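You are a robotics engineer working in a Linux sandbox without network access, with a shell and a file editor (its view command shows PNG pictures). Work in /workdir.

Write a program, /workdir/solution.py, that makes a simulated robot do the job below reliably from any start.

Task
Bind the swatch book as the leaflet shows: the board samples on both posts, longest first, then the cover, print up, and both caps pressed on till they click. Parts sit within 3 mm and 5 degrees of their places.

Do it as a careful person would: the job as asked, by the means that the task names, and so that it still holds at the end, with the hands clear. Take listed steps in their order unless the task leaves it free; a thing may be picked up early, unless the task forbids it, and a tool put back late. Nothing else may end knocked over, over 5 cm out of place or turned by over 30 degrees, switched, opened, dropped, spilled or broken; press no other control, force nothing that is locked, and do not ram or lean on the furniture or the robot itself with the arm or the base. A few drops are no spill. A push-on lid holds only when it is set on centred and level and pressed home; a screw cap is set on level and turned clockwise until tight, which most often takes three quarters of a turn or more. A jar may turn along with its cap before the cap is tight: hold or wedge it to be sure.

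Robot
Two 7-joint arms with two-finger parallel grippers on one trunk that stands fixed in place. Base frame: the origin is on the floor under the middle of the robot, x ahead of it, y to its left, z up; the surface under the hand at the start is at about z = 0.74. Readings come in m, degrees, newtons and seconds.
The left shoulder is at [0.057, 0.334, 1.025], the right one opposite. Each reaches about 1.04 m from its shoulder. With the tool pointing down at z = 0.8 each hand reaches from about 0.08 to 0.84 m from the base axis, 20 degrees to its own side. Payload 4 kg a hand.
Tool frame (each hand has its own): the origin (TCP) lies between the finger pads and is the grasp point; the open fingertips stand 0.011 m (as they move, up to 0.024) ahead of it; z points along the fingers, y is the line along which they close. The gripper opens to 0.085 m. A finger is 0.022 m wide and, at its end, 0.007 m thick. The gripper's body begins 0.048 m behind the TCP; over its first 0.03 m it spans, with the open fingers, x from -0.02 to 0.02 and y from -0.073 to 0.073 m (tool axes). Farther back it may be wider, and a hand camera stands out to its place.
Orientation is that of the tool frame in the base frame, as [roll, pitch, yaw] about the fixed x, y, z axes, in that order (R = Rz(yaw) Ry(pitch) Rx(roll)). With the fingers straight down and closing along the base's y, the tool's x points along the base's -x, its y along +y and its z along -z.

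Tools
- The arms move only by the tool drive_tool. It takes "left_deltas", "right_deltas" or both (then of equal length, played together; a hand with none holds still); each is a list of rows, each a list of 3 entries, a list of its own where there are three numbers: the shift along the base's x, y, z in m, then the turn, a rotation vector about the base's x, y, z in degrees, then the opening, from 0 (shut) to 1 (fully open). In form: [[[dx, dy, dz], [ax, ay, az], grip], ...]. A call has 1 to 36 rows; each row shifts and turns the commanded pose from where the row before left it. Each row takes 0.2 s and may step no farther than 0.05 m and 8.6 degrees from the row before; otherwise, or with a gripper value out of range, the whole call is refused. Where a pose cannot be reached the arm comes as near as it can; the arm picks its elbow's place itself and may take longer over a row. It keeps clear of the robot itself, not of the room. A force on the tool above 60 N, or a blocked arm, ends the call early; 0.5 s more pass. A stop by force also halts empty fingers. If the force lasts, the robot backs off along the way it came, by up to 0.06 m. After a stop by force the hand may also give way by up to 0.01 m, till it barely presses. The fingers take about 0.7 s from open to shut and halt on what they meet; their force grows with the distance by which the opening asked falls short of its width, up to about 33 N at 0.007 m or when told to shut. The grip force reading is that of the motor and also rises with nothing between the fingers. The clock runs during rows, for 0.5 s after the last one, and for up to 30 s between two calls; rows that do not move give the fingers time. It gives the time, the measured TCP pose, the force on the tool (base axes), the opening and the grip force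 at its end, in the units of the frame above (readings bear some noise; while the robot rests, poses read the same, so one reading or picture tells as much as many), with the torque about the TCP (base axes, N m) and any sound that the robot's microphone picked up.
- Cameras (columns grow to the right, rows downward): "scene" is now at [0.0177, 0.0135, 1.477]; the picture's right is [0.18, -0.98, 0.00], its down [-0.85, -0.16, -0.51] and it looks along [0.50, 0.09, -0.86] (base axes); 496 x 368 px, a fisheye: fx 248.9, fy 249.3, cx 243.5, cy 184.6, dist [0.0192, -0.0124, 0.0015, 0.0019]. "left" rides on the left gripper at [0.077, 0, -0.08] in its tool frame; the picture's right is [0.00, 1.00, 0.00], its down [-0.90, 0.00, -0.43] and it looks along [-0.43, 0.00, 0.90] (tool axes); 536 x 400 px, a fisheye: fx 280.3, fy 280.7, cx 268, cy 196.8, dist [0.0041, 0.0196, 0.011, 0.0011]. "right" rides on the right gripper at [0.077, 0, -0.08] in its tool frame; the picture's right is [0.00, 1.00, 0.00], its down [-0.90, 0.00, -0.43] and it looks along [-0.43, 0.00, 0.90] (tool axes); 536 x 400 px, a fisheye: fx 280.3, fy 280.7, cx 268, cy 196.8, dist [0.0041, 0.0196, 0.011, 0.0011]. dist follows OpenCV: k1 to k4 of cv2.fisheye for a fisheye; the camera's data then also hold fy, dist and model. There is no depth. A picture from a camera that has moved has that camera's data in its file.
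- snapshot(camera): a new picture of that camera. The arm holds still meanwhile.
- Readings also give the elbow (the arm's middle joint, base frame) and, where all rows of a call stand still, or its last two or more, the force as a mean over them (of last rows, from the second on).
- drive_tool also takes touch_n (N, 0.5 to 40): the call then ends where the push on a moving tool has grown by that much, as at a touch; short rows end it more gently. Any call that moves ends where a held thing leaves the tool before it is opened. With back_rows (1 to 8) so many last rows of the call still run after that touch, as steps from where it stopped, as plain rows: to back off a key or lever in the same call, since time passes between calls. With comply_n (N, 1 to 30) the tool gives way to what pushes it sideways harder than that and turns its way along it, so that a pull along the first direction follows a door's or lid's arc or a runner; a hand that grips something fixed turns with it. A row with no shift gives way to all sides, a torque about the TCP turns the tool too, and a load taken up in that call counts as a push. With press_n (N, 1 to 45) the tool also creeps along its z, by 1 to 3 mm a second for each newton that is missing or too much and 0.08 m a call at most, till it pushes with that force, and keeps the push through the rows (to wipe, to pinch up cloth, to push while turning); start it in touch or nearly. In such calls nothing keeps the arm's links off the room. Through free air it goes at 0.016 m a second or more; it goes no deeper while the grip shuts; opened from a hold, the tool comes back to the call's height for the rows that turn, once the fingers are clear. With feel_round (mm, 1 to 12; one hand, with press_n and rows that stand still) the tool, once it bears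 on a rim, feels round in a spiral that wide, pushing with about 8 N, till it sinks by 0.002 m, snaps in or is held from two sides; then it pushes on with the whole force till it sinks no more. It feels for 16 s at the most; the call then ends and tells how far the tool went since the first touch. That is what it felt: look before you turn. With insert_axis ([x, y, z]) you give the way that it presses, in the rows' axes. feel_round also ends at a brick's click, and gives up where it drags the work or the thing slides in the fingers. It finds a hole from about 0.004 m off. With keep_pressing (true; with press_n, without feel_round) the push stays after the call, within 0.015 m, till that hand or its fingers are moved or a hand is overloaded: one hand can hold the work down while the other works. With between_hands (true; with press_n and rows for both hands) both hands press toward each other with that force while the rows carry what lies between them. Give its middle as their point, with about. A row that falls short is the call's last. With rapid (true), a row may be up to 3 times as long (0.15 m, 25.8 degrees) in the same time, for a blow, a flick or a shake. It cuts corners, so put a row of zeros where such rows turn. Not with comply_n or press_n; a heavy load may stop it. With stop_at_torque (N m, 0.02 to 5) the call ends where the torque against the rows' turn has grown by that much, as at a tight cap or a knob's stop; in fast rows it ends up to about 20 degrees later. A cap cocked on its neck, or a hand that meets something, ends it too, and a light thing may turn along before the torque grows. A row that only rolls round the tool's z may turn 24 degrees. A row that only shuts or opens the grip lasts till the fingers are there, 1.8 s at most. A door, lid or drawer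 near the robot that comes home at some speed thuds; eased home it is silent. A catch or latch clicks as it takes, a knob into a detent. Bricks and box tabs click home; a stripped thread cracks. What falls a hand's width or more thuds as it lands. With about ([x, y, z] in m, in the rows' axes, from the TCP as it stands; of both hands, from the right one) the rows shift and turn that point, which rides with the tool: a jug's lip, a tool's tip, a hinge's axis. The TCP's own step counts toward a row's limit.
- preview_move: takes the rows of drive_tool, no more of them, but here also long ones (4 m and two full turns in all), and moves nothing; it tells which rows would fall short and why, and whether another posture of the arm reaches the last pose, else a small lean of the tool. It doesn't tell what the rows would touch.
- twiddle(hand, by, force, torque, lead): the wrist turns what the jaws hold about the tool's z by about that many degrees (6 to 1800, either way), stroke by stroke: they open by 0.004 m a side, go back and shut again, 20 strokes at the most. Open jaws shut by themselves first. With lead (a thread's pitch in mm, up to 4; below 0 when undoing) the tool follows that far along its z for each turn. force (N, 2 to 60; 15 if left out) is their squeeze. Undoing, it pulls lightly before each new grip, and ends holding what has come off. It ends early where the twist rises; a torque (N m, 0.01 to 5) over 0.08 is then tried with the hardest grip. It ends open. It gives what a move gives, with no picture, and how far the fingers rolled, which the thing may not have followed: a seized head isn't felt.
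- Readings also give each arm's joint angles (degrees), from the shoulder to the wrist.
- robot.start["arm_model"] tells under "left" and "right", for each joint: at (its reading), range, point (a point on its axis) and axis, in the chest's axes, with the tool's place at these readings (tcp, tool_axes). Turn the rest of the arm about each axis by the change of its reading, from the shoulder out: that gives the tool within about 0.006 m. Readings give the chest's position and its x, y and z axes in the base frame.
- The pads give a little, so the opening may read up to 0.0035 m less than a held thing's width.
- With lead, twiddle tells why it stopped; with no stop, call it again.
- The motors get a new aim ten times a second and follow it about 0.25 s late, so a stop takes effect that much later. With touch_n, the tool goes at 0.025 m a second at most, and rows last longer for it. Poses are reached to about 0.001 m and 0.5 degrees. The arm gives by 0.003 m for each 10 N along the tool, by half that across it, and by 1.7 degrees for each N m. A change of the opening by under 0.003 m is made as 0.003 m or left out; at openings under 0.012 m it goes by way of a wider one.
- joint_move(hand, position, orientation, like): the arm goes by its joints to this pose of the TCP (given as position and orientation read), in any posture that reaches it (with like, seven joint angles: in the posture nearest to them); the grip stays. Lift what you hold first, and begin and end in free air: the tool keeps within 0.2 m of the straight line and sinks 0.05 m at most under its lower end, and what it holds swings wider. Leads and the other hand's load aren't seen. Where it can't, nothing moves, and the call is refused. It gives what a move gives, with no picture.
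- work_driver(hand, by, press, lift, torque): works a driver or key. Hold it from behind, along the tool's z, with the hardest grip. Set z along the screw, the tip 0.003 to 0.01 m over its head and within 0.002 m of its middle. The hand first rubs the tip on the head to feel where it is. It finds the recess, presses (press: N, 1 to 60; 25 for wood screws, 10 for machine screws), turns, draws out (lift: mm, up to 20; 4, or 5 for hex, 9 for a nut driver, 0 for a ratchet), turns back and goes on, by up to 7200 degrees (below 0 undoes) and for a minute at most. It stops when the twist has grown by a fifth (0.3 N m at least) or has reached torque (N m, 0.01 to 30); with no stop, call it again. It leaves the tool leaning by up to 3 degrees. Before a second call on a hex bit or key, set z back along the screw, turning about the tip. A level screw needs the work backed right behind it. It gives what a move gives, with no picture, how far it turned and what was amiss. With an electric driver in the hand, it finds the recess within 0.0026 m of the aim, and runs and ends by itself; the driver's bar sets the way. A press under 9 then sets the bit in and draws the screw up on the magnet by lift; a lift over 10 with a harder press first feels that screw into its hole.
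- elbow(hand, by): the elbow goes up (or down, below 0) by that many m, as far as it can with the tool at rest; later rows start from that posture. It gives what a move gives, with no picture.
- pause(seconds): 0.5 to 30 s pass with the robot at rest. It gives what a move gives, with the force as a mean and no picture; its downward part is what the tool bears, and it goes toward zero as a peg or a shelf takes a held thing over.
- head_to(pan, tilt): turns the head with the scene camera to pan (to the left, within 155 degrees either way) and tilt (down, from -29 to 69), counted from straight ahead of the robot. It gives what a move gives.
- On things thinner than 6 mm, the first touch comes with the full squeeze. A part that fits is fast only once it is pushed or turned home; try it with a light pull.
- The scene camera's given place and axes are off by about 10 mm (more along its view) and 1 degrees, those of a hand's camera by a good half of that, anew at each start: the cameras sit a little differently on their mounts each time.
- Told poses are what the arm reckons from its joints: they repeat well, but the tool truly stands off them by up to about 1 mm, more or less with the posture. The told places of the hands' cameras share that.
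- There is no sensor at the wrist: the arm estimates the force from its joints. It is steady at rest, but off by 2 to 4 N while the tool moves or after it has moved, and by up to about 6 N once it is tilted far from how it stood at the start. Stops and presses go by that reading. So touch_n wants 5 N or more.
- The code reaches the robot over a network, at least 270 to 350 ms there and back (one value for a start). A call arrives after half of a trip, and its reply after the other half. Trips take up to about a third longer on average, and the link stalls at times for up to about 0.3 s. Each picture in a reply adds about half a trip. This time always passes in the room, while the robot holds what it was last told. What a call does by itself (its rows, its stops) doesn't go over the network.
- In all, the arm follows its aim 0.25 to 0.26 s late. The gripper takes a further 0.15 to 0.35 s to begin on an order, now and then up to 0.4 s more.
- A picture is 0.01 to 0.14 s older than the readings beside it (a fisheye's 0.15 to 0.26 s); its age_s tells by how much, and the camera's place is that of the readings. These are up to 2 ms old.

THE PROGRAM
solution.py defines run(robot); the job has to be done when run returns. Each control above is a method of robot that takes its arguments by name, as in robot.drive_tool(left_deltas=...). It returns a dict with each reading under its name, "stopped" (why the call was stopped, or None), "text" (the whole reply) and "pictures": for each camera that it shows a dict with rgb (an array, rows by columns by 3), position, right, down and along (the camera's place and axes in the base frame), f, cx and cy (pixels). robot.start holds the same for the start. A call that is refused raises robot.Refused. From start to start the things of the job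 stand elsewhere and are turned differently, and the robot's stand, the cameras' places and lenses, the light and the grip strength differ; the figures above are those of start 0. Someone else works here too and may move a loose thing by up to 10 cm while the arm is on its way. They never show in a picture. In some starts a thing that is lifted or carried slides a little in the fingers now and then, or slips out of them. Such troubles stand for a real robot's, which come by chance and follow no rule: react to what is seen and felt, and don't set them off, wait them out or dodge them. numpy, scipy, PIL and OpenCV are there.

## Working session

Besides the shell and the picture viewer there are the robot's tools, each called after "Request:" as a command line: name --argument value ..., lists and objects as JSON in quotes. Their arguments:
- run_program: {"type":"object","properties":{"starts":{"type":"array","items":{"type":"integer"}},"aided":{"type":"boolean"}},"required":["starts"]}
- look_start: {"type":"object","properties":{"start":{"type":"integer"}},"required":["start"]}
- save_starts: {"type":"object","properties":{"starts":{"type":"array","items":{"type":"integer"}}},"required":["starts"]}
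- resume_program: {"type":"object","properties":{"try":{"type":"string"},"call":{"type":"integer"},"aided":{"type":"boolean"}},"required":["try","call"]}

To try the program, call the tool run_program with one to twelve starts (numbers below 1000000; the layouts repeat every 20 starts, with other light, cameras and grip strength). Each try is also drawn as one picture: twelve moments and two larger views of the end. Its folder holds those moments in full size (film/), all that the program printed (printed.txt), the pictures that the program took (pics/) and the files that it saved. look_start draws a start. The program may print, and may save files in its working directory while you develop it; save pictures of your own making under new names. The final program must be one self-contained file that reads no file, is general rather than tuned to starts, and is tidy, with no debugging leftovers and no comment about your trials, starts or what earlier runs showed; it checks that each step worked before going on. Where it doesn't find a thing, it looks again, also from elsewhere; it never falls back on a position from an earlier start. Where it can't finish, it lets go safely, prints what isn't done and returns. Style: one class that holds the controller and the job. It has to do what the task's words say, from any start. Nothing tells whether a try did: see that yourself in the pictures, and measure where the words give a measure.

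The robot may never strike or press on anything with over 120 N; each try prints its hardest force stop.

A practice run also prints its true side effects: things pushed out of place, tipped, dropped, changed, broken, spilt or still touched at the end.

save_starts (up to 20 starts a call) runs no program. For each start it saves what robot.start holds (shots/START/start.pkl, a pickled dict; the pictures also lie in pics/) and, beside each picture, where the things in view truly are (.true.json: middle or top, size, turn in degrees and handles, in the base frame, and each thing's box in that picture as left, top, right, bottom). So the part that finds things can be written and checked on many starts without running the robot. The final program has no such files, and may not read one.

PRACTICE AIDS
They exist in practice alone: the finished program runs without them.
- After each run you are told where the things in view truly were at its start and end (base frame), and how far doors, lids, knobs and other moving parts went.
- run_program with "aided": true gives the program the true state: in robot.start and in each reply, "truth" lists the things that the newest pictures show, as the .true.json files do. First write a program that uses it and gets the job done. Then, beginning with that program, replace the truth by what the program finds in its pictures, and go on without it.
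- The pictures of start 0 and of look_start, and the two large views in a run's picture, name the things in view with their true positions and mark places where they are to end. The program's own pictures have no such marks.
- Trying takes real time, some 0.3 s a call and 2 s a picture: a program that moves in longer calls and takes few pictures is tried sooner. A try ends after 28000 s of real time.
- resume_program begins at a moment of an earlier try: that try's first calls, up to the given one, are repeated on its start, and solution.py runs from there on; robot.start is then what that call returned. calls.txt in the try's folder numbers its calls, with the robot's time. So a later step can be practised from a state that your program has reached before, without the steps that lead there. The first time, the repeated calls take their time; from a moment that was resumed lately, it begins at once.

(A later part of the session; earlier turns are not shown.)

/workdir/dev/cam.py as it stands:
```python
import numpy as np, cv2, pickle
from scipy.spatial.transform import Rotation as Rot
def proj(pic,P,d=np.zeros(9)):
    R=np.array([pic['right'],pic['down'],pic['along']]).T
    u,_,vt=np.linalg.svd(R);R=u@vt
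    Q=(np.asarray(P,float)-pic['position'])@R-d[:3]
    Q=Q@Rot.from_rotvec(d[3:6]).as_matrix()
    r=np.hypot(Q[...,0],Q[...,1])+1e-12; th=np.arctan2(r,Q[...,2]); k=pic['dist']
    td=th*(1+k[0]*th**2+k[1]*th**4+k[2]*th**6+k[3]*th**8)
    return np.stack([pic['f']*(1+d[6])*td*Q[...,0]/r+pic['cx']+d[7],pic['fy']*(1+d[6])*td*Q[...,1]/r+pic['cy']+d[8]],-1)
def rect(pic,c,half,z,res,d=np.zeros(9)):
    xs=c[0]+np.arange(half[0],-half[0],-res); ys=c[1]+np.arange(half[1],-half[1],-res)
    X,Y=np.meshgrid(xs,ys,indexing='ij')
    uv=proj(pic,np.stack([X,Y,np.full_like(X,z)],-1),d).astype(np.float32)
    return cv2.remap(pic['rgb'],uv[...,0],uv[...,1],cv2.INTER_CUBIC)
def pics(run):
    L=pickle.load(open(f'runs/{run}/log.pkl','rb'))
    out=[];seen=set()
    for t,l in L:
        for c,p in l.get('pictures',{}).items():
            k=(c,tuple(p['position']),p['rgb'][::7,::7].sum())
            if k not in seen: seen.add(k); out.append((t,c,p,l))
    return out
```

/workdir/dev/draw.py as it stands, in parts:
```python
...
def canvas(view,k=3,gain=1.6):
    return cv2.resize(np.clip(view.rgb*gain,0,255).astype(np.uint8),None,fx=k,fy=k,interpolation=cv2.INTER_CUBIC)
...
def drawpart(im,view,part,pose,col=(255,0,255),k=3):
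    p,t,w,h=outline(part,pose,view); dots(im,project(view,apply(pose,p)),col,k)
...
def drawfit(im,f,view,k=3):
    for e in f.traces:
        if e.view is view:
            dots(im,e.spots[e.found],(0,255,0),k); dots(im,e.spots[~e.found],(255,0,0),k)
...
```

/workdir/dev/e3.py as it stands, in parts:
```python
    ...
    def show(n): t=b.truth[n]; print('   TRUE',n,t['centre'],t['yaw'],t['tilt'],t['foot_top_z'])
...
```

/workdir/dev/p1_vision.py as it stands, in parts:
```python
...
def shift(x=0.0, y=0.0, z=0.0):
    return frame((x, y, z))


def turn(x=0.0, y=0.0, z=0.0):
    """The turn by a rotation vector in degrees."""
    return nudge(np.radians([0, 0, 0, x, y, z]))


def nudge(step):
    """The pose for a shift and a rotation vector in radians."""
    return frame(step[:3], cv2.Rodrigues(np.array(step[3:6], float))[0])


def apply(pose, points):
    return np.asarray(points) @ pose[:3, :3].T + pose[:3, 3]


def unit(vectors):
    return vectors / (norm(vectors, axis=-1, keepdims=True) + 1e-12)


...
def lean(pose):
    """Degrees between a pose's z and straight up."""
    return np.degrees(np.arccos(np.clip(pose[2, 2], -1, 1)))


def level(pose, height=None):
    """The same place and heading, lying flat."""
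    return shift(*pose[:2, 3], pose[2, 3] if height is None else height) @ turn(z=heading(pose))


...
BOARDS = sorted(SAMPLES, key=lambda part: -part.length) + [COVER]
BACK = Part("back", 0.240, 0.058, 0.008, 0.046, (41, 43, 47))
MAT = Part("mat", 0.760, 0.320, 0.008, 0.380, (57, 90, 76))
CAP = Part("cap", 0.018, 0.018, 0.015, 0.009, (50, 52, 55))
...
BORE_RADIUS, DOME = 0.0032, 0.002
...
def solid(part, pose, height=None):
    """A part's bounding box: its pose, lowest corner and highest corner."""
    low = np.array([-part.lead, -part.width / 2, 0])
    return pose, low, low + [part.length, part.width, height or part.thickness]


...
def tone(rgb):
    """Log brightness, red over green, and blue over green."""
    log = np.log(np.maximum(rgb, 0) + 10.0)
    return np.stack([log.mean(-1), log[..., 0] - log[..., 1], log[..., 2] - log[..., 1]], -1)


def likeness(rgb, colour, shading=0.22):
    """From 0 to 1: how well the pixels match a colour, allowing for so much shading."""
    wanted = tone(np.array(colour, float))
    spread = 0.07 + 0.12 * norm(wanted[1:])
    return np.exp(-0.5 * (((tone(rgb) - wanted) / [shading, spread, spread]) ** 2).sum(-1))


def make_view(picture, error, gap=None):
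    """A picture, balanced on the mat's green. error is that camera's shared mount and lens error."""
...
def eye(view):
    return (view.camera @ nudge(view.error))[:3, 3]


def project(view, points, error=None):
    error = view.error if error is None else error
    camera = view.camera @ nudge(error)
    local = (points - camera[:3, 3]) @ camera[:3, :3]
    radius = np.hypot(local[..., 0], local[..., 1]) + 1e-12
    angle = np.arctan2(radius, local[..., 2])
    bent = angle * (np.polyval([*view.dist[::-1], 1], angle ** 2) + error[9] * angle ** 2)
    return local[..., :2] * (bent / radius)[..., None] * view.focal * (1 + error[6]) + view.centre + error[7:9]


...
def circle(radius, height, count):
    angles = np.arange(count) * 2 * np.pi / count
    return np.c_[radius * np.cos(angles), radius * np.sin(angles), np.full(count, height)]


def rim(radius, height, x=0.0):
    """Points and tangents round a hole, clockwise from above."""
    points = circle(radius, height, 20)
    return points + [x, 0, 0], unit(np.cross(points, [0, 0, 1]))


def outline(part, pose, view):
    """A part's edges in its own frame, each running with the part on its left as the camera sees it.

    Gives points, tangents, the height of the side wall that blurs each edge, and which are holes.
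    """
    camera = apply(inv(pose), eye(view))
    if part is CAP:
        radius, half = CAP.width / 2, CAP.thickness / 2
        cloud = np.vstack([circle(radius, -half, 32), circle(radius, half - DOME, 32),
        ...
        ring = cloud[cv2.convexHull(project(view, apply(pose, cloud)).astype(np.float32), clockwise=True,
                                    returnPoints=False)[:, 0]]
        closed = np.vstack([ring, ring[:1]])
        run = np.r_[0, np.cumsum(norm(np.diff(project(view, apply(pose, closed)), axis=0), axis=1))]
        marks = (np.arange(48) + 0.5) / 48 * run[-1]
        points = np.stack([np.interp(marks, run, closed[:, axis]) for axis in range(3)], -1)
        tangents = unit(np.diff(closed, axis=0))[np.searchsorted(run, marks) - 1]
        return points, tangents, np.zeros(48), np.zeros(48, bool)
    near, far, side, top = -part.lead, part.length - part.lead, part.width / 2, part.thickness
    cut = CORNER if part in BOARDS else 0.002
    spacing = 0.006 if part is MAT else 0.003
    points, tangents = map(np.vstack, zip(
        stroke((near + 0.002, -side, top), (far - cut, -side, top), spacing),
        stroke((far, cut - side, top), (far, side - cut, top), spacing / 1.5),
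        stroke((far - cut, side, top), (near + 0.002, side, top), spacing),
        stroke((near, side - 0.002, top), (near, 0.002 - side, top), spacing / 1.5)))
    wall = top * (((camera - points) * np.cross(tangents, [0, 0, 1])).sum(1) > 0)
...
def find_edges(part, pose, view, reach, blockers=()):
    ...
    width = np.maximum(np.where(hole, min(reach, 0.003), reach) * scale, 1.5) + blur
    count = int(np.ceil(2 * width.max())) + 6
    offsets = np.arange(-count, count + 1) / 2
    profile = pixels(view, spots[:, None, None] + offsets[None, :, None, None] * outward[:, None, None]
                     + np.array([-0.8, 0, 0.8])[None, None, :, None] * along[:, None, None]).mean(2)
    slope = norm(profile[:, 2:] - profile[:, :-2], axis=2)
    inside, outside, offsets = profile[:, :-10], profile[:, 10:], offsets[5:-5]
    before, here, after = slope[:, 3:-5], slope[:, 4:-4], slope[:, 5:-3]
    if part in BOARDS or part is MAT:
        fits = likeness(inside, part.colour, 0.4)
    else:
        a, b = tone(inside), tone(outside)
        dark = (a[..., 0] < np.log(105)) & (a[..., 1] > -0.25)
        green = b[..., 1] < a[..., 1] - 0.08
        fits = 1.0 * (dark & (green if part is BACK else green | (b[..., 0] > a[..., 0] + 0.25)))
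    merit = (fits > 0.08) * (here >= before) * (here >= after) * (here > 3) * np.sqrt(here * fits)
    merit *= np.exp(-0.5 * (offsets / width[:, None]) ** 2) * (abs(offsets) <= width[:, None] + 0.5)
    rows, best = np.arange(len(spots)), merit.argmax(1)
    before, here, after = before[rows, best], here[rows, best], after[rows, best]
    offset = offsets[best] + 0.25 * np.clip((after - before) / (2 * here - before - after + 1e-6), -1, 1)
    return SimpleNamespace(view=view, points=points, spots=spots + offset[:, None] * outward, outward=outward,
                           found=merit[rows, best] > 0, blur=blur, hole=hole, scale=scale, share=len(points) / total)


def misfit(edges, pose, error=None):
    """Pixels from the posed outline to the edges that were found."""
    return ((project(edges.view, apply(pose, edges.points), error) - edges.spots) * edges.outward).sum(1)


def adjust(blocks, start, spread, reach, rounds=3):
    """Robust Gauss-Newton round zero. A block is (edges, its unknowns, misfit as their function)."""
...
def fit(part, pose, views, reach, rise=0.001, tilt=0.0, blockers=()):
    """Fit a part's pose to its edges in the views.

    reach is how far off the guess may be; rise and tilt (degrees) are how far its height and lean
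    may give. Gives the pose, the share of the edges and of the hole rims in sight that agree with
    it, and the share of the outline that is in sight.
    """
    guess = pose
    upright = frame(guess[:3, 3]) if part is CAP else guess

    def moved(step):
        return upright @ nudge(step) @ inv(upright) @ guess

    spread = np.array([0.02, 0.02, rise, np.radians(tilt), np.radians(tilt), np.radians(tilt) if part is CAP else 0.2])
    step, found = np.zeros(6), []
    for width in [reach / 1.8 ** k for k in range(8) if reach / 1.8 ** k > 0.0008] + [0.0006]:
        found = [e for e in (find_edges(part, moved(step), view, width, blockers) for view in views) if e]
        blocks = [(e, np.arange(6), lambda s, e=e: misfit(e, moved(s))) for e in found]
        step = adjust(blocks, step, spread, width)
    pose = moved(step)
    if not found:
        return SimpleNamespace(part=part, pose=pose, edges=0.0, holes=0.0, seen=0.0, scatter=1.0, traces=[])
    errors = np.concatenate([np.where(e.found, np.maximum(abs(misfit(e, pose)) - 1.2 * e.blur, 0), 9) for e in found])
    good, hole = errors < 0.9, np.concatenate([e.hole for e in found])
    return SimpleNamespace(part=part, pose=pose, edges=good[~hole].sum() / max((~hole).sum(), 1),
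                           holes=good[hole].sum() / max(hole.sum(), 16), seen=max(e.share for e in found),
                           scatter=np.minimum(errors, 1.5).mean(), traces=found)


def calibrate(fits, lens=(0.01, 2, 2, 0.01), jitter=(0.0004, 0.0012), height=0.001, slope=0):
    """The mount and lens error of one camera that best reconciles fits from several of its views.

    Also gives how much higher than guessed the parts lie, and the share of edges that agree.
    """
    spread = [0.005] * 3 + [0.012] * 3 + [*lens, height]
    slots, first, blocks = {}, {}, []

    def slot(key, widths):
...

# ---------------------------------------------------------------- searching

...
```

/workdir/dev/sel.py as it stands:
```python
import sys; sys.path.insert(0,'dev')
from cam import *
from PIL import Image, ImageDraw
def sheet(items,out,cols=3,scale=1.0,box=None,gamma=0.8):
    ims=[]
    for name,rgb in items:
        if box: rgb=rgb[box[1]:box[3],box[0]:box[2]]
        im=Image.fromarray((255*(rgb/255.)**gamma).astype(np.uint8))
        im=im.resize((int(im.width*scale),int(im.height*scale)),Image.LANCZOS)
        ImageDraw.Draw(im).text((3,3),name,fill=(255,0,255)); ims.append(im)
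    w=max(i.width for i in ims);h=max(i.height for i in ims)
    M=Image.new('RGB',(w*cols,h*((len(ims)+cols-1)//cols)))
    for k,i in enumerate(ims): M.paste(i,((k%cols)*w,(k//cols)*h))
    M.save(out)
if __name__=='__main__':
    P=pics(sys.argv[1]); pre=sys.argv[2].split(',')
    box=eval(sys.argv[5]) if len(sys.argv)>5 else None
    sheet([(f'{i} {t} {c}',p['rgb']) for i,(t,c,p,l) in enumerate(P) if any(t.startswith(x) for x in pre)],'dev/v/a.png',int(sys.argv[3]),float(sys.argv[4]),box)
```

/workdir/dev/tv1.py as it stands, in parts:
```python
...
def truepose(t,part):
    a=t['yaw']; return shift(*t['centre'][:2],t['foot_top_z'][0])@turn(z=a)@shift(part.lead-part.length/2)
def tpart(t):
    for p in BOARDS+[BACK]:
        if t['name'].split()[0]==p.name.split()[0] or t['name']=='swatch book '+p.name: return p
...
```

```bash
cd /workdir; python3 - <<'E'
s=open('dev/p1_vision.py').read()
s=s.replace("bent = angle * (np.polyval([*view.dist[::-1], 1], angle ** 2) + error[9] * angle ** 2)","bent = angle * np.polyval([*view.dist[::-1], 1], angle ** 2)")
old=s[s.index("def calibrate("):s.index("# ---------------------------------------------------------------- searching")]
new='''def calibrate(sightings):
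    """The mount and lens error of one camera that best reconciles what several of its views show.

    A sighting is a part, its pose at rest, and its edges in one view. Also gives the share of the
    edges that agree in the end.
    """
    spread = [0.005] * 3 + [0.012] * 3 + [0.005, 1.5, 1.5, 0.0007]
    slots, blocks = {}, []

    def slot(key, widths):
        if key not in slots:
            slots[key] = len(spread) + np.arange(len(widths))
            spread.extend(widths)
        return slots[key]

    for part, pose, edges in sightings:
        unknowns = np.r_[:10, slot(part, [0.03, 0.03, 0.0002, 0, 0, 0.1]), slot(id(edges.view), [0.0003] * 3 + [0.0008] * 3)]

        def function(values, edges=edges, pose=pose):
            slack = edges.view.tool @ nudge(values[16:]) @ inv(edges.view.tool)
            return misfit(edges, slack @ shift(z=values[9]) @ pose @ nudge(values[10:16]), values[:9])

        blocks.append((edges, unknowns, function))
    values = np.zeros(len(spread))
    for reach in (0.03, 0.003, 0.0006):
        values = adjust(blocks, values, np.array(spread), reach)
    errors = [(abs(function(values[unknowns])) - 1.2 * edges.blur)[edges.found] for edges, unknowns, function in blocks]
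    return values[:9], np.mean(np.concatenate(errors) < 0.9)


'''
s=s.replace(old,new)
open('dev/p1_vision.py','w').write(s)
E
cat > dev/tv2.py <<'E'
import sys,time; sys.path.insert(0,'dev')
from draw import *
from tv1 import truepose,tpart
import json
np.set_printoptions(precision=1,suppress=True,linewidth=200)
P=pics('005_start0')
T={}
for t in json.load(open('shots/0/pics/000_scene.true.json'))['things']:
    if tpart(t): T[tpart(t)]=truepose(t,tpart(t))
def fmt(e): return f"t{e[:3]*1e3} r{np.round(np.degrees(e[3:6]),2).tolist()} f{e[6]*100:.2f}% c{e[7:9]}"
def dp(q,r=np.eye(4)): 
    d=inv(r)@q; return f"{d[:3,3]*1e3}{np.degrees(Rotation.from_matrix(d[:3,:3]).as_rotvec())}"
E={}
for h in('left','right'):
    S=[]
    for t,c,p,l in P:
        if c==h and t in('start','cal'):
            v=make_view(p,np.zeros(9),l[c+'_finger_gap'])
            for part in BOARDS+[BACK]:
                if unit(eye(v)-T[part][:3,3])[2]<0.6: continue
                f=fit(part,T[part],[v],0.012,rise=0.01,tilt=1.5)
                if f.edges>0.85 and f.seen>0.5: S.append((part,T[part],f.traces[0]))
    E[h],ok=calibrate(S); print(h,len(S),fmt(E[h]),ok)
if __name__=='__main__':
  stack=[]; top=0.756; back=T[BACK]
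  for part in BOARDS:
    W={t.split(':')[0]:(make_view(p,E[c],l[c+'_finger_gap']),l) for t,c,p,l in P if ':' in t and tpart({'name':t.split(':')[1]}) is part}
    f=fit(part,T[part],[W['pre'][0]],0.004,rise=0.004,tilt=2); print(part.name,'pre',dp(f.pose,T[part]),f'{f.edges:.2f} {f.holes:.2f}')
    hold=turn(y=180)@shift(z=-0.0197)
    for k in('side','top','hover','in'):
        v,l=W[k]; f=fit(part,v.tool@hold,[v],0.004,rise=0.004,tilt=4); 
        s=f'   {k:5s} hold {dp(f.pose,v.tool@hold)} {f.edges:.2f} {f.holes:.2f} world {dp(f.pose,T[BACK])}'
        if k!='in':
            g=fit(BACK,back,[v],0.004,rise=0.001,blockers=[solid(part,f.pose)]+[solid(p,back@shift(z=z)) for p,z in stack]); back=level(g.pose,0.748)
            s+=f' back {dp(g.pose,T[BACK])} {g.edges:.2f} s{g.seen:.2f}'
        print(s)
    stack.append((part,top-0.748)); v,l=W['after']
    f=fit(part,back@shift(z=top-0.748),[v],0.004,rise=0.004,tilt=2); top+=part.thickness
    g=fit(BACK,back,[v],0.004,rise=0.001,blockers=[solid(p,back@shift(z=z)) for p,z in stack])
    print('   after',dp(f.pose,T[BACK]),f'{f.edges:.2f} {f.holes:.2f}',f' back {dp(g.pose,T[BACK])} {g.edges:.2f} s{g.seen:.2f}','true',[dp(truepose(t,BACK),T[BACK]) for t in l['truth'] if 'back' in t['name']])
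E
python3 dev/tv2.py
```

```text
left 19 t[-4.  -2.2  6.8] r[0.08, -0.25, 0.07] f-0.48% c[-0.6 -0.9] 0.9645280690931524
right 21 t[6.6 2.3 2.2] r[-0.23, -0.21, -0.11] f-0.09% c[ 0.1 -0. ] 0.9791411042944785
honeycomb sample pre [ 0.3  0.1 -0.6][ 0.5 -0.2 -0.1] 1.00 1.00
   side  hold [-0.8  0.4 -1. ][ 0.4 -0.2 -0.2] 1.00 1.00 world [ 45.7 -49.3  66.8][ 0.3 -0.2 -0.4] back [-0.1  0.6 -1.7][ 0.   0.  -0.1] 0.99 s0.47
   top   hold [-0.8  0.4 -1. ][ 0.3 -0.2 -0.2] 0.99 1.00 world [75.9  0.8 66.8][ 0.2 -0.2 -0.4] back [13.2  0.8 -0.4][0.  0.  0.2] 0.83 s0.29
   hover hold [-0.8  0.3 -1. ][ 0.2 -0.2 -0.2] 1.00 1.00 world [ 0.6  1.  61.5][ 0.1 -0.2 -0.4] back [13.7 -0.5 -0.2][ 0.   0.  -1.4] 0.13 s0.15
   in    hold [-1.   0.4 -1. ][ 0.5 -0.3 -0.2] 1.00 0.82 world [0.2 0.6 8.3][ 0.3 -0.3 -0.3]
   after [13.8  0.2  7.7][-2.1 -0.1 -0.3] 0.84 0.53  back [13.7 -0.3  0.2][ 0.   0.  -1.4] 0.03 s0.14 true ['[0. 0. 0.][0. 0. 0.]']
double wall sample pre [ 0.1  0.2 -0.4][ 0.1 -0.3 -0.1] 1.00 1.00
   side  hold [-0.8  0.3 -0.4][ 0.3 -0.2 -0.1] 1.00 1.00 world [ 45.5 -49.1  67.1][ 0.6 -0.4 -0.2] back [13.7  1.5  0. ][ 0.   0.  -0.2] 0.40 s0.21
   top   hold [-0.9  0.3 -0.3][ 0.4 -0.2 -0.1] 1.00 1.00 world [75.1  1.1 67.2][ 0.5 -0.2 -0.3] back [9.6 0.4 0.2][0. 0. 0.] 0.36 s0.27
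   hover hold [-0.9  0.3 -0.3][ 0.4 -0.2 -0.1] 1.00 1.00 world [ 0.6  1.3 62.3][ 0.5 -0.2 -0.3] back [ 7.  -0.4  0.2][ 0.   0.  -0.4] 0.74 s0.15
   in    hold [-0.8  0.4 -1. ][ 1.8 -0.3  0. ] 1.00 0.80 world [ 0.7  1.  17.8][ 1.9 -0.3 -0.1]
   after [ 6.6  0.4 18.5][-0.2  1.3 -0. ] 0.91 0.45  back [ 7.7  2.7 -0. ][0.  0.  0.4] 0.70 s0.50 true ['[-1.   0.4  0. ][0. 0. 2.]']
foam sample pre [-0.1  0.4  0.5][-0.   0.1 -0.1] 1.00 1.00
   side  hold [ 0.5  0.4 -0.9][-0.3  0.1  0.8] 1.00 1.00 world [ 43.5 -49.3  66.7][-0.2  0.5  2.6] back [-0.   0.6 -0.2][0.  0.  1.8] 0.94 s0.24
   top   hold [ 0.5  0.4 -0.8][-0.3  0.1  0.7] 1.00 1.00 world [73.1  2.4 67.2][-0.4  0.3  2.2] back [-0.   0.6  0. ][0.  0.  1.8] 0.00 s0.00
   hover hold [ 0.4  0.4 -0.8][-0.3  0.2  0.7] 1.00 1.00 world [-1.7 -0.2 62.2][-0.4  0.3  2.2] back [-0.2  0.8 -0.3][0.  0.  1.6] 1.00 s0.14
   in    hold [ 0.7  0.4 -0.7][-0.9 -0.2  0.7] 0.99 0.62 world [-1.7  0.3 24.9][-0.9 -0.1  2.2]
   after [-1.9  0.1 25.7][-0.1  0.2  2.2] 0.97 0.85  back [-0.5  0.4 -0.3][0. 0. 2.] 1.00 s0.14 true ['[-1.   0.4  0. ][0. 0. 2.]']
red flute sample pre [0.8 0.5 0.3][ 0.5  0.2 -0.1] 1.00 1.00
   side  hold [ 0.5  0.4 -0.9][-0.1  0.1  0.6] 1.00 1.00 world [ 44.1 -48.7  66.6][-0.4  0.2  2.7] back [-0.6  0.9  0. ][0.  0.  1.9] 0.48 s0.23
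   top   hold [ 0.4  0.4 -0.6][-0.5  0.2  0.5] 1.00 0.90 world [74.6  2.8 67.1][-0.8  0.3  2.6] back [-0.6  0.9  0. ][0.  0.  1.9] 0.00 s0.00
   hover hold [ 0.4  0.4 -0.6][-0.3  0.1  0.5] 1.00 0.95 world [-1.1 -0.4 62.5][-0.5  0.2  2.6] back [-0.4  0.9 -0.2][0.  0.  2.2] 1.00 s0.14
   in    hold [ 0.3  0.5 -0.6][-0.6  0.2  0.6] 0.98 0.70 world [-1.4  0.1 29.9][-0.8  0.2  2.6]
   after [-1.7  0.1 30.4][-0.4  0.3  2.7] 0.99 0.70  back [-0.7  0.4 -0.3][0.  0.  1.9] 1.00 s0.14 true ['[-1.   0.4  0. ][0. 0. 2.]']
grey chip sample pre [ 0.4  0.3 -0.4][ 0.1 -0.1 -0.1] 1.00 1.00
   side  hold [-0.3  0.3 -1.6][ 0.7 -0.1  0.1] 0.99 0.93 world [ 43.9 -47.7  66.7][ 0.5 -0.3  2.1] back [ 0.   0.9 -0. ][0.  0.  1.4] 0.88 s0.20
   top   hold [-0.2  0.3 -1.7][ 0.6 -0.1  0.1] 1.00 0.93 world [73.8  3.  66.9][ 0.4 -0.3  2.1] back [0.  0.9 0. ][0.  0.  1.4] 0.00 s0.00
   hover hold [-0.3  0.3 -1.7][ 0.6 -0.1  0.1] 1.00 0.97 world [-0.7  0.7 61.3][ 0.4 -0.2  2.1] back [-0.7  0.3 -0.4][0.  0.  1.8] 1.00 s0.14
   in    hold [-0.2  0.3 -1.6][ 0.6 -0.1  0.1] 0.97 0.78 world [-0.9  1.2 33.4][ 0.4 -0.2  2.1]
   after [-1.3  0.6 32.9][0.4 0.1 2.1] 0.94 0.75  back [-1.1  0.1 -0.3][0. 0. 2.] 1.00 s0.14 true ['[-1.   0.4  0. ][0. 0. 2.]']
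gold foil sample pre [-0.2  0.3  0.1][ 0.2  0.2 -0.1] 1.00 1.00
   side  hold [ 0.1  0.4 -1. ][-0.1 -0.1  0.1] 1.00 1.00 world [ 44.1 -48.1  67.2][0.1 0.  1.9] back [-0.5  0.5  0. ][0.  0.  1.5] 1.00 s0.10
   top   hold [ 0.1  0.4 -0.9][-0.2 -0.1  0.1] 1.00 0.97 world [74.7  2.9 66.6][-0.3 -0.1  2. ] back [-0.5  0.5  0. ][0.  0.  1.5] 0.00 s0.00
   hover hold [ 0.1  0.4 -0.9][-0.2  0.1  0.1] 1.00 1.00 world [-0.9  0.9 62.1][-0.3  0.1  2. ] back [-1.1  0.7 -0.4][0.  0.  2.1] 1.00 s0.14
   in    hold [ 0.2  0.4 -0.8][0.2 0.2 0.1] 1.00 0.55 world [-0.8  0.8 38. ][0.  0.3 2. ]
   after [-1.   0.5 38. ][-0.3  0.6  2.1] 1.00 0.78  back [-0.7  0.2 -0.3][0.  0.  1.9] 1.00 s0.14 true ['[-1.   0.4  0. ][0. 0. 2.]']
cover pre [ 0.2 -0.  -1.2][-0.2  0.3 -0.1] 1.00 0.97
   side  hold [0.1 0.4 0.1][-0.   0.2 -0.1] 1.00 0.90 world [ 44.8 -48.   66.9][0.1 0.  1.9] back [-0.4  0.3 -0. ][0.  0.  1.5] 0.85 s0.12
   top   hold [0.  0.4 0.2][0.1 0.3 0. ] 0.99 1.00 world [74.6  2.6 67.3][0.3 0.1 2. ] back [-0.4  0.3  0. ][0.  0.  1.5] 0.00 s0.00
   hover hold [0.1 0.4 0. ][ 0.1  0.2 -0. ] 1.00 0.97 world [-0.7 -0.3 62. ][ 0.2 -0.   2. ] back [-0.6  0.5 -0.4][0.  0.  1.8] 1.00 s0.14
   in    hold [0.2 0.4 0.1][-0.   0.4 -0. ] 0.96 0.65 world [-1.1  0.7 41.7][0.1 0.3 1.9]
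   after [-1.8  0.5 41.5][ 0.3 -0.1  1.9] 1.00 0.72  back [-0.7  0.3 -0.3][0. 0. 2.] 1.00 s0.14 true ['[-1.   0.4  0. ][0. 0. 2.]']
```

```bash
cd /workdir; python3 - <<'E'
import json,numpy as np,pickle
for i in range(20):
    T={};caps=[]
    for c in('left','right','scene'):
        for t in json.load(open(f'shots/{i}/pics/000_{c}.true.json'))['things']:
            if 'cap' in t['name']:
                if not any(q['centre']==t['centre'] for q in caps): caps.append(t)
            else: T[t['name']]=t
    s=pickle.load(open(f'shots/{i}/start.pkl','rb'))
    m=np.array(T['swatch work board']['centre']); b=np.array(T['swatch book back']['centre'])[:2]+[0,.074]
    d=lambda p,sg:np.hypot(p[0]-.057,p[1]-sg*.334)
    lf=T['swatch book leaflet']
    print(i,m[:2],f"posts L{d(b,1):.2f} R{d(b,-1):.2f} dbl{d(m[:2]+[.1,.312],1):.2f} hon{d(m[:2]+[-.1,.324],1):.2f} foam{d(m[:2]+[-.1,-.2],-1):.2f}",'cov',T['swatch book cover']['tilt'],'caps',[(np.round(np.array(c['centre'][:2])-m[:2],3).tolist(),c['tilt']) for c in caps],'leaf',np.round(np.array(lf['centre'][:2])-m[:2],2),lf['yaw'],'L',np.round(s['left_position'],2),'R',np.round(s['right_position'],2))
E
```

```text
0 [0.497 0.   ] posts L0.55 R0.64 dbl0.54 hon0.34 foam0.37 cov 0 caps [([-0.013, -0.043], 0), ([-0.142, -0.103], 0)] leaf [ 0.33 -0.  ] -81.0 L [0.47 0.28 1.04] R [ 0.53 -0.13  1.01]
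1 [0.397 0.   ] posts L0.47 R0.56 dbl0.44 hon0.24 foam0.27 cov 0 caps [([-0.051, 0.064], 0), ([0.157, -0.151], 0)] leaf [0.29 0.06] -88.0 L [0.47 0.28 1.08] R [ 0.5  -0.21  1.05]
2 [0.497 0.   ] posts L0.55 R0.64 dbl0.54 hon0.34 foam0.37 cov 0 caps [([-0.046, 0.098], 0), ([-0.174, 0.104], 0)] leaf [0.32 0.11] -89.0 L [0.47 0.28 1.06] R [ 0.44 -0.12  1.06]
3 [0.497 0.   ] posts L0.55 R0.64 dbl0.54 hon0.34 foam0.37 cov 0 caps [([-0.016, -0.046], 0), ([0.153, 0.001], 0)] leaf [0.32 0.02] -93.0 L [0.5  0.22 0.99] R [ 0.53 -0.12  1.02]
4 [0.497 0.   ] posts L0.55 R0.64 dbl0.54 hon0.34 foam0.37 cov 0 caps [([-0.055, 0.009], 0), ([-0.157, 0.212], 0)] leaf [0.32 0.12] -92.0 L [0.51 0.36 1.02] R [ 0.46 -0.06  1.01]
5 [ 0.497 -0.1  ] posts L0.61 R0.58 dbl0.55 hon0.36 foam0.34 cov 0 caps [([-0.03, 0.067], 0), ([-0.173, 0.053], 0)] leaf [ 0.32 -0.02] -101.0 L [0.52 0.15 1.  ] R [ 0.41 -0.2   1.08]Traceback (most recent call last):
  File "<stdin>", line 12, in <module>
KeyError: 'swatch book leaflet'
```

```bash
cd /workdir; python3 - <<'E'
import json,numpy as np,pickle
for i in range(6,20):
    T={};caps=[]
    for c in('left','right','scene'):
        for t in json.load(open(f'shots/{i}/pics/000_{c}.true.json'))['things']:
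            if 'cap' in t['name']:
                if not any(q['centre']==t['centre'] for q in caps): caps.append(t)
            else: T[t['name']]=t
    s=pickle.load(open(f'shots/{i}/start.pkl','rb'))
    m=np.array(T['swatch work board']['centre']); b=np.array(T['swatch book back']['centre'])[:2]+[0,.074]
    d=lambda p,sg:np.hypot(p[0]-.057,p[1]-sg*.334)
    print(i,m[:2],f"posts L{d(b,1):.2f} R{d(b,-1):.2f} hon{d(m[:2]+[-.1,.324],1):.2f} foam{d(m[:2]+[-.1,-.2],-1):.2f}",'cov',T['swatch book cover']['tilt'],[(np.round(np.array(c['centre'][:2])-m[:2],3).tolist(),c['tilt']) for c in caps],'L',np.round(s['left_position'],2),'R',np.round(s['right_position'],2))
E
```

```text
6 [0.447 0.1  ] posts L0.47 R0.67 hon0.30 foam0.37 cov 0 [([-0.038, 0.046], 0), ([-0.191, 0.101], 180)] L [0.53 0.51 0.99] R [0.38 0.   1.08]
7 [ 0.397 -0.05 ] posts L0.50 R0.53 hon0.25 foam0.25 cov 0 [([-0.006, 0.009], 0), ([-0.025, -0.092], 0)] L [0.51 0.18 1.  ] R [ 0.43 -0.17  1.06]
8 [ 0.447 -0.05 ] posts L0.54 R0.57 hon0.30 foam0.30 cov 0 [([-0.056, -0.015], 0), ([-0.158, 0.154], 0)] L [0.47 0.28 1.09] R [ 0.43 -0.17  1.06]
9 [0.497 0.   ] posts L0.55 R0.64 hon0.34 foam0.37 cov 0 [([0.109, 0.063], 0), ([0.137, -0.044], 0)] L [0.48 0.25 1.07] R [ 0.43 -0.15  1.09]
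10 [0.497 0.   ] posts L0.55 R0.64 hon0.34 foam0.37 cov 0 [([-0.043, 0.005], 0), ([-0.17, 0.012], 32)] L [0.49 0.24 1.04] R [ 0.53 -0.12  1.  ]
11 [0.397 0.1  ] posts L0.42 R0.64 hon0.26 foam0.34 cov 0 [([-0.063, -0.079], 0), ([0.174, -0.196], 90)] L [0.48 0.35 1.02] R [ 0.45 -0.08  1.03]
12 [0.447 0.1  ] posts L0.47 R0.67 hon0.30 foam0.37 cov 0 [([-0.032, 0.053], 0), ([-0.169, -0.175], 0)] L [0.45 0.31 1.09] R [ 0.53 -0.1   0.99]
13 [ 0.447 -0.05 ] posts L0.54 R0.57 hon0.30 foam0.30 cov 0 [([-0.001, 0.06], 0), ([-0.003, -0.097], 0)] L [0.51 0.18 1.  ] R [ 0.48 -0.26  1.03]
14 [ 0.397 -0.1  ] posts L0.53 R0.50 hon0.26 foam0.24 cov 0 [([-0.053, 0.02], 0), ([0.003, -0.169], 0)] L [0.54 0.08 1.  ] R [ 0.46 -0.35  1.03]
15 [0.497 0.   ] posts L0.55 R0.64 hon0.34 foam0.37 cov 0 [([-0.028, -0.015], 0), ([-0.106, -0.129], 0)] L [0.5 0.2 1. ] R [ 0.5  -0.22  1.  ]
16 [0.397 0.05 ] posts L0.44 R0.60 hon0.24 foam0.30 cov 0 [([-0.011, 0.046], 0), ([-0.169, 0.029], 33)] L [0.46 0.4  1.02] R [ 0.38 -0.02  1.  ]
17 [0.497 0.   ] posts L0.55 R0.64 hon0.34 foam0.37 cov 0 [([-0.053, 0.056], 0), ([-0.172, -0.293], 0)] L [0.5  0.21 1.03] R [ 0.48 -0.26  1.02]
18 [0.447 0.   ] posts L0.51 R0.60 hon0.29 foam0.32 cov 0 [([-0.057, 0.023], 0), ([0.14, -0.091], 0)] L [0.42 0.2  1.08] R [ 0.53 -0.13  0.99]
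19 [ 0.397 -0.1  ] posts L0.53 R0.50 hon0.26 foam0.24 cov 0 [([-0.087, 0.099], 0), ([-0.172, -0.073], 0)] L [0.53 0.12 1.  ] R [ 0.48 -0.26  1.04]
```

```bash
cd /workdir; cat > dev/tv3.py <<'E'
import sys,time; sys.path.insert(0,'dev')
from tv2 import *
def crop(v,pose,f=None,k=6,r=40):
    im=canvas(v,k,2.5); raw=im.copy()
    drawpart(im,v,CAP,pose,k=k)
    if f: drawfit(im,f,v,k)
    u=(project(v,pose[:3,3])*k).astype(int); r*=k
    c=lambda a:np.pad(a,((r,r),(r,r),(0,0)))[u[1]:u[1]+2*r,u[0]:u[0]+2*r]
    return c(raw),c(im)
if __name__=='__main__':
  out=[]
  for t,c,p,l in P:
    if t in('precap','capheld','caphover','cappressed'):
        v=make_view(p,E[c],l[c+'_finger_gap'])
        caps=[x for x in l['truth'] if 'cap' in x['name']]
        x=min(caps,key=lambda x:norm(np.array(x['centre'])-v.tool[:3,3]))
        g=shift(*x['centre'][:2],x['foot_top_z'][0]+0.0075)
        f=fit(CAP,g,[v],0.003,rise=0.001,tilt=0)
        print(t,dp(f.pose,g),f.edges,f.seen,f.scatter)
        a,b=crop(v,f.pose,f,r=32); out+=[(t,a),(t,b)]
  sheet(out,'dev/v/a.png',4,1,gamma=0.8)
E
python3 dev/tv3.py
```

```text
left 19 t[-4.  -2.2  6.8] r[0.08, -0.25, 0.07] f-0.48% c[-0.6 -0.9] 0.9645280690931524
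right 21 t[6.6 2.3 2.2] r[-0.23, -0.21, -0.11] f-0.09% c[ 0.1 -0. ] 0.9791411042944785
precap [ 0.   0.8 -0.3][0. 0. 0.] 0.5208333333333334 1.0 0.8401717914439019
capheld [-0.  -0.8 -2. ][0. 0. 0.] 0.8181818181818182 0.4583333333333333 0.5375627795181045
caphover [ 0.1 -0.9 -1.2][0. 0. 0.] 0.7391304347826086 0.4791666666666667 0.543124758064106
cappressed [-0.2 -1.5 -1.8][0. 0. 0.] 0.9565217391304348 0.4791666666666667 0.30871016180720856
precap [ 0.2  0.2 -0.5][0. 0. 0.] 0.5208333333333334 1.0 0.8426826325250053
capheld [ 0.1 -0.6 -1.3][0. 0. 0.] 0.8636363636363636 0.4583333333333333 0.43813297004207974
caphover [-0.6  0.5 -1.3][0. 0. 0.] 0.5454545454545454 0.4583333333333333 0.7968109456927498
cappressed [-0.3  0.3 -0.4][0. 0. 0.] 1.0 0.4375 0.23956674847822826
```

View /workdir/dev/v/a.png

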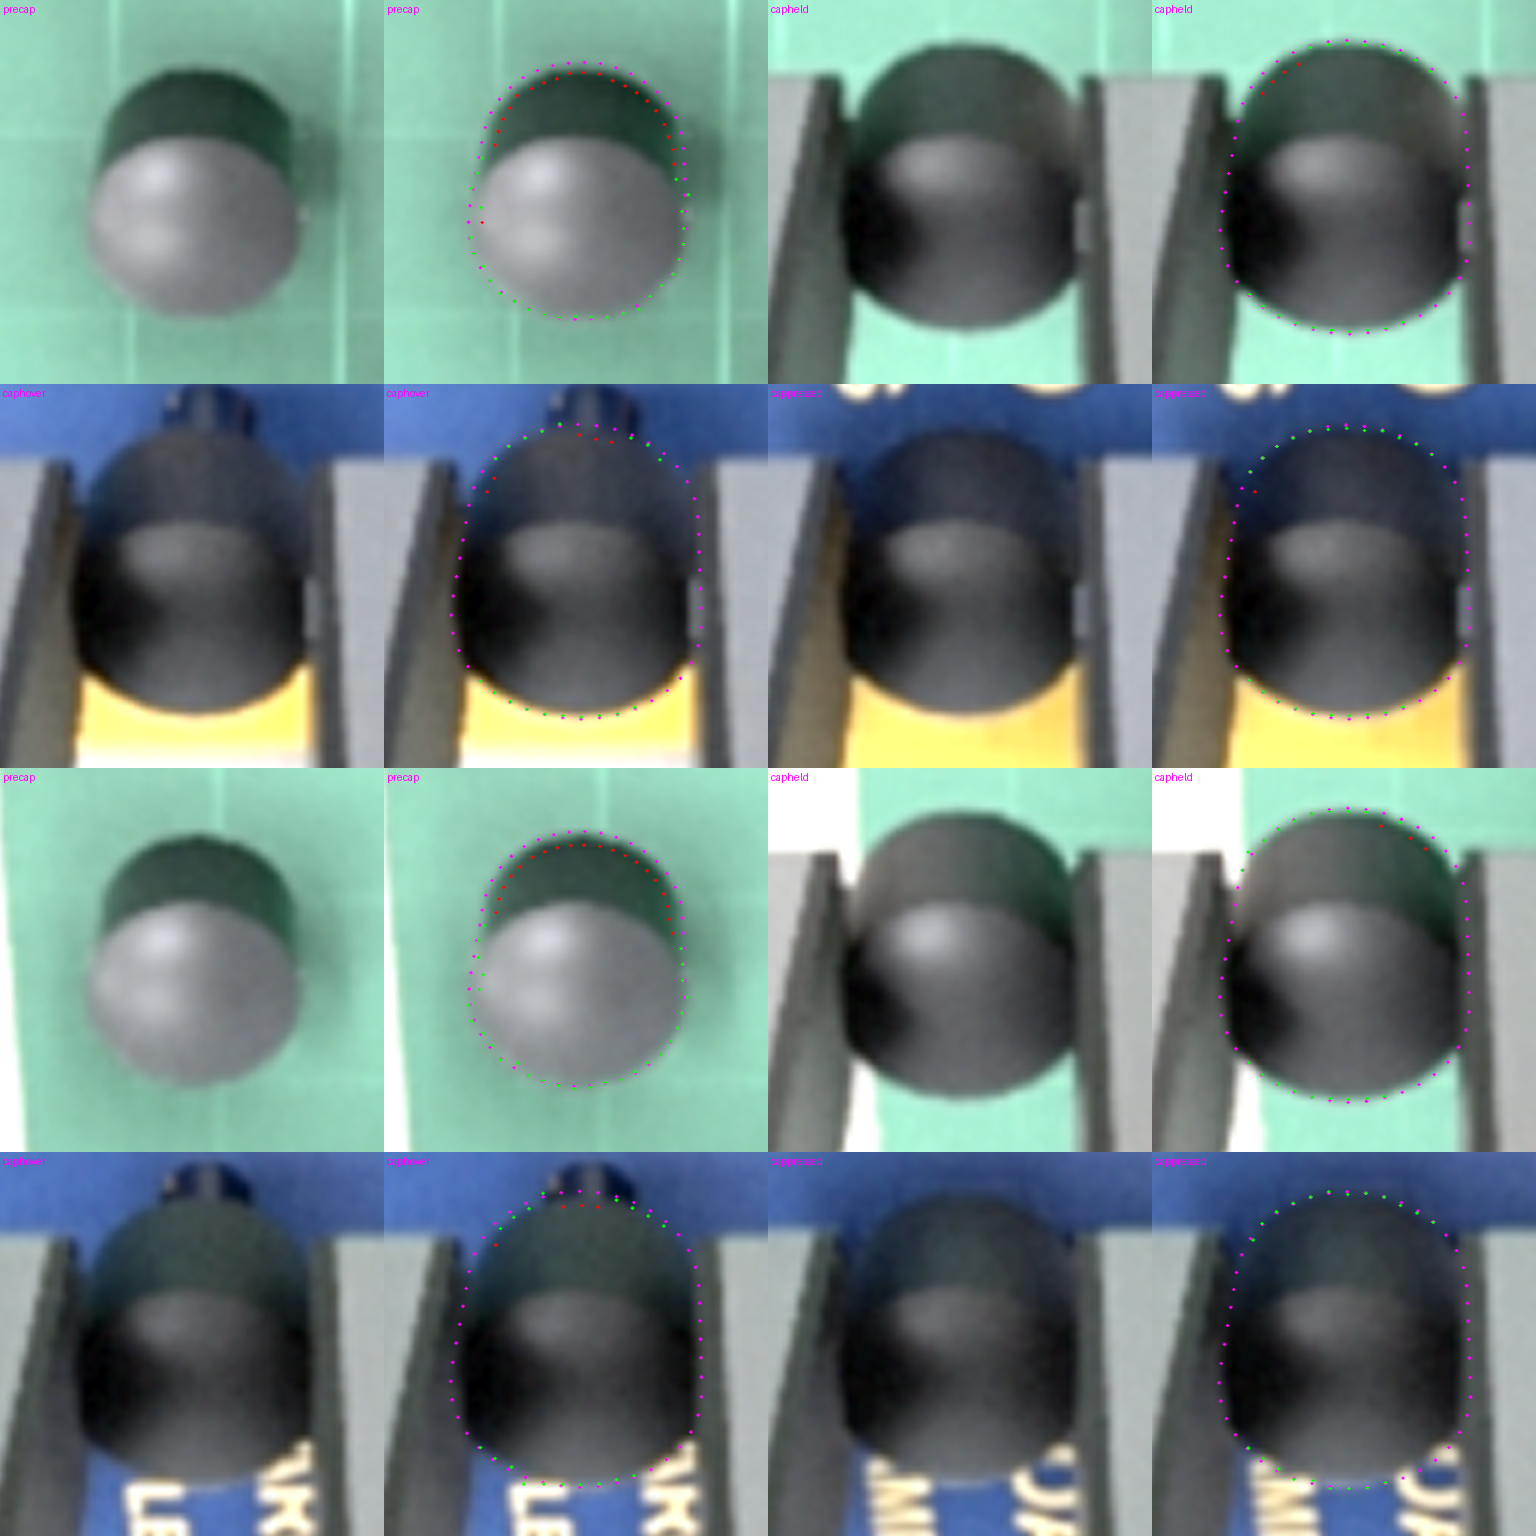

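```bash
cd /workdir; python3 - <<'E'
s=open('dev/p1_vision.py').read()
a=s.index("def outline(part, pose, view):"); b=s.index("    near, far, side, top =")
s=s[:a]+'''def cap_outline(pose, view):
    """A cap's silhouette, and the rims within it that face the camera."""
    radius, half, camera = CAP.width / 2, CAP.thickness / 2, apply(inv(pose), eye(view))
    cloud = np.vstack([circle(radius, -half, 32), circle(radius, half - DOME, 32),
                       circle(0.7 * radius, half - DOME / 2, 24), circle(0.3 * radius, half - DOME / 10, 8)])
    ring = cloud[cv2.convexHull(project(view, apply(pose, cloud)).astype(np.float32), clockwise=True,
                                returnPoints=False)[:, 0]]
    ring = np.vstack([ring, ring[:1]])
    run = np.r_[0, np.cumsum(norm(np.diff(project(view, apply(pose, ring)), axis=0), axis=1))]
    marks = (np.arange(48) + 0.5) / 48 * run[-1]
    points = np.stack([np.interp(marks, run, ring[:, axis]) for axis in range(3)], -1)
    edges = [(points, unit(np.diff(ring, axis=0))[np.searchsorted(run, marks) - 1])]
    if abs(unit(camera)[2]) > 0.4:
        points, tangents = rim(radius, half - DOME if camera[2] > 0 else -half, count=36)
        before_wall = unit(points * [1, 1, 0]) @ unit(camera) > 0.25
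        edges.append((points[before_wall], tangents[before_wall]))
        if camera[2] < 0:
            edges.append(rim(BORE_RADIUS, -half, count=12))
    points, tangents = map(np.vstack, zip(*edges))
    return points, tangents, np.zeros(len(points)), np.arange(len(points)) >= len(marks)


def outline(part, pose, view):
    """A part's edges in its own frame, each running with the part on its left as the camera sees it.

    Gives points, tangents, the height of the side wall that blurs each edge, and which are rims.
    """
    if part is CAP:
        return cap_outline(pose, view)
    camera = apply(inv(pose), eye(view))
'''+s[b:]
s=s.replace('''def rim(radius, height, x=0.0):
    """Points and tangents round a hole, clockwise from above."""
    points = circle(radius, height, 20)''','''def rim(radius, height, x=0.0, count=20):
    """Points and tangents round a hole, clockwise from above."""
    points = circle(radius, height, count)''')
a=s.index("    if part in BOARDS or part is MAT:"); b=s.index("    merit = (fits")
s=s[:a]+'''    lighter, redder, _ = np.moveaxis(tone(outside) - tone(inside), -1, 0)
    if part is CAP:
        fits = hole[:, None] | (inside.mean(-1) < 110) & ((lighter > 0.15) | (redder < -0.1))
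    elif part is BACK:
        fits = (inside.mean(-1) < 95) & (tone(inside)[..., 1] > -0.25) & (redder < -0.08)
    else:
        fits = likeness(inside, part.colour, 0.4)
'''+s[b:]
a=s.index("    guess = pose\n    upright ="); b=s.index("    step, found = np.zeros(6), []")
s=s[:a]+'''    guess = pose

    def moved(step):
        return guess @ nudge(step)

    spread = np.array([reach, reach, rise, np.radians(tilt), np.radians(tilt), 0 if part is CAP else reach / 0.04])
'''+s[b:]
open('dev/p1_vision.py','w').write(s)
E
cat > dev/tv4.py <<'E'
from tv3 import *
import json
def cal(P,i,h):
    T={}
    for t in json.load(open(f'shots/{i}/pics/000_scene.true.json'))['things']:
        if tpart(t): T[tpart(t)]=truepose(t,tpart(t))
    S=[]
    for t,c,p,l in P:
        if c==h:
            v=make_view(p,np.zeros(9),l[c+'_finger_gap'])
            for part in T:
                if unit(eye(v)-T[part][:3,3])[2]<0.5: continue
                f=fit(part,T[part],[v],0.012,rise=0.01,tilt=1.5)
                if f.edges>0.85 and f.seen>0.5: S.append((part,T[part],f.traces[0]))
    e,ok=calibrate(S); print(h,len(S),fmt(e),ok); return e
out=[]
for i in(6,10,11):
    P=pics(f'006_start{i}'); e=cal(P,i,'right')
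    V=[make_view(p,e,l[c+'_finger_gap']) for t,c,p,l in P if t=='cap']
    x=[x for x in P[0][3]['truth'] if 'cap' in x['name'] and x['tilt']][0]; print(x)
    R=[]; t0=time.time()
    for tilt,az in [(0,0),(180,0)]+[(90,a) for a in range(0,360,45)]:
        g=shift(*x['centre'])@turn(z=az)@turn(y=tilt)
        f=fit(CAP,g,V,0.004,rise=0.004,tilt=20); R.append(f)
        print('  ',tilt,az,(f.pose[:3,3]-x['centre'])*1e3,np.round(f.pose[:3,2],2).tolist(),f'lean {lean(f.pose):.0f} e{f.edges:.2f} h{f.holes:.2f} s{f.scatter:.3f}')
    print(time.time()-t0)
    f=min(R,key=lambda f:f.scatter)
    for v in V:
        a,b=crop(v,f.pose,f,r=26); out+=[(str(i),b)]
sheet(out,'dev/v/a.png',5,1,gamma=0.8)
E
cd dev; ln -sfn ../shots shots; cd ..; PYTHONPATH=dev python3 dev/tv4.py; rm dev/shots
```

```text
Traceback (most recent call last):
  File "/workdir/dev/tv4.py", line 1, in <module>
    from tv3 import *
  File "/workdir/dev/tv3.py", line 2, in <module>
    from tv2 import *
  File "/workdir/dev/tv2.py", line 2, in <module>
    from draw import *
  File "/workdir/dev/draw.py", line 2, in <module>
    from p1_vision import *
  File "/workdir/dev/p1_vision.py", line 10, in <module>
    import cv2
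ModuleNotFoundError: No module named 'cv2'
```

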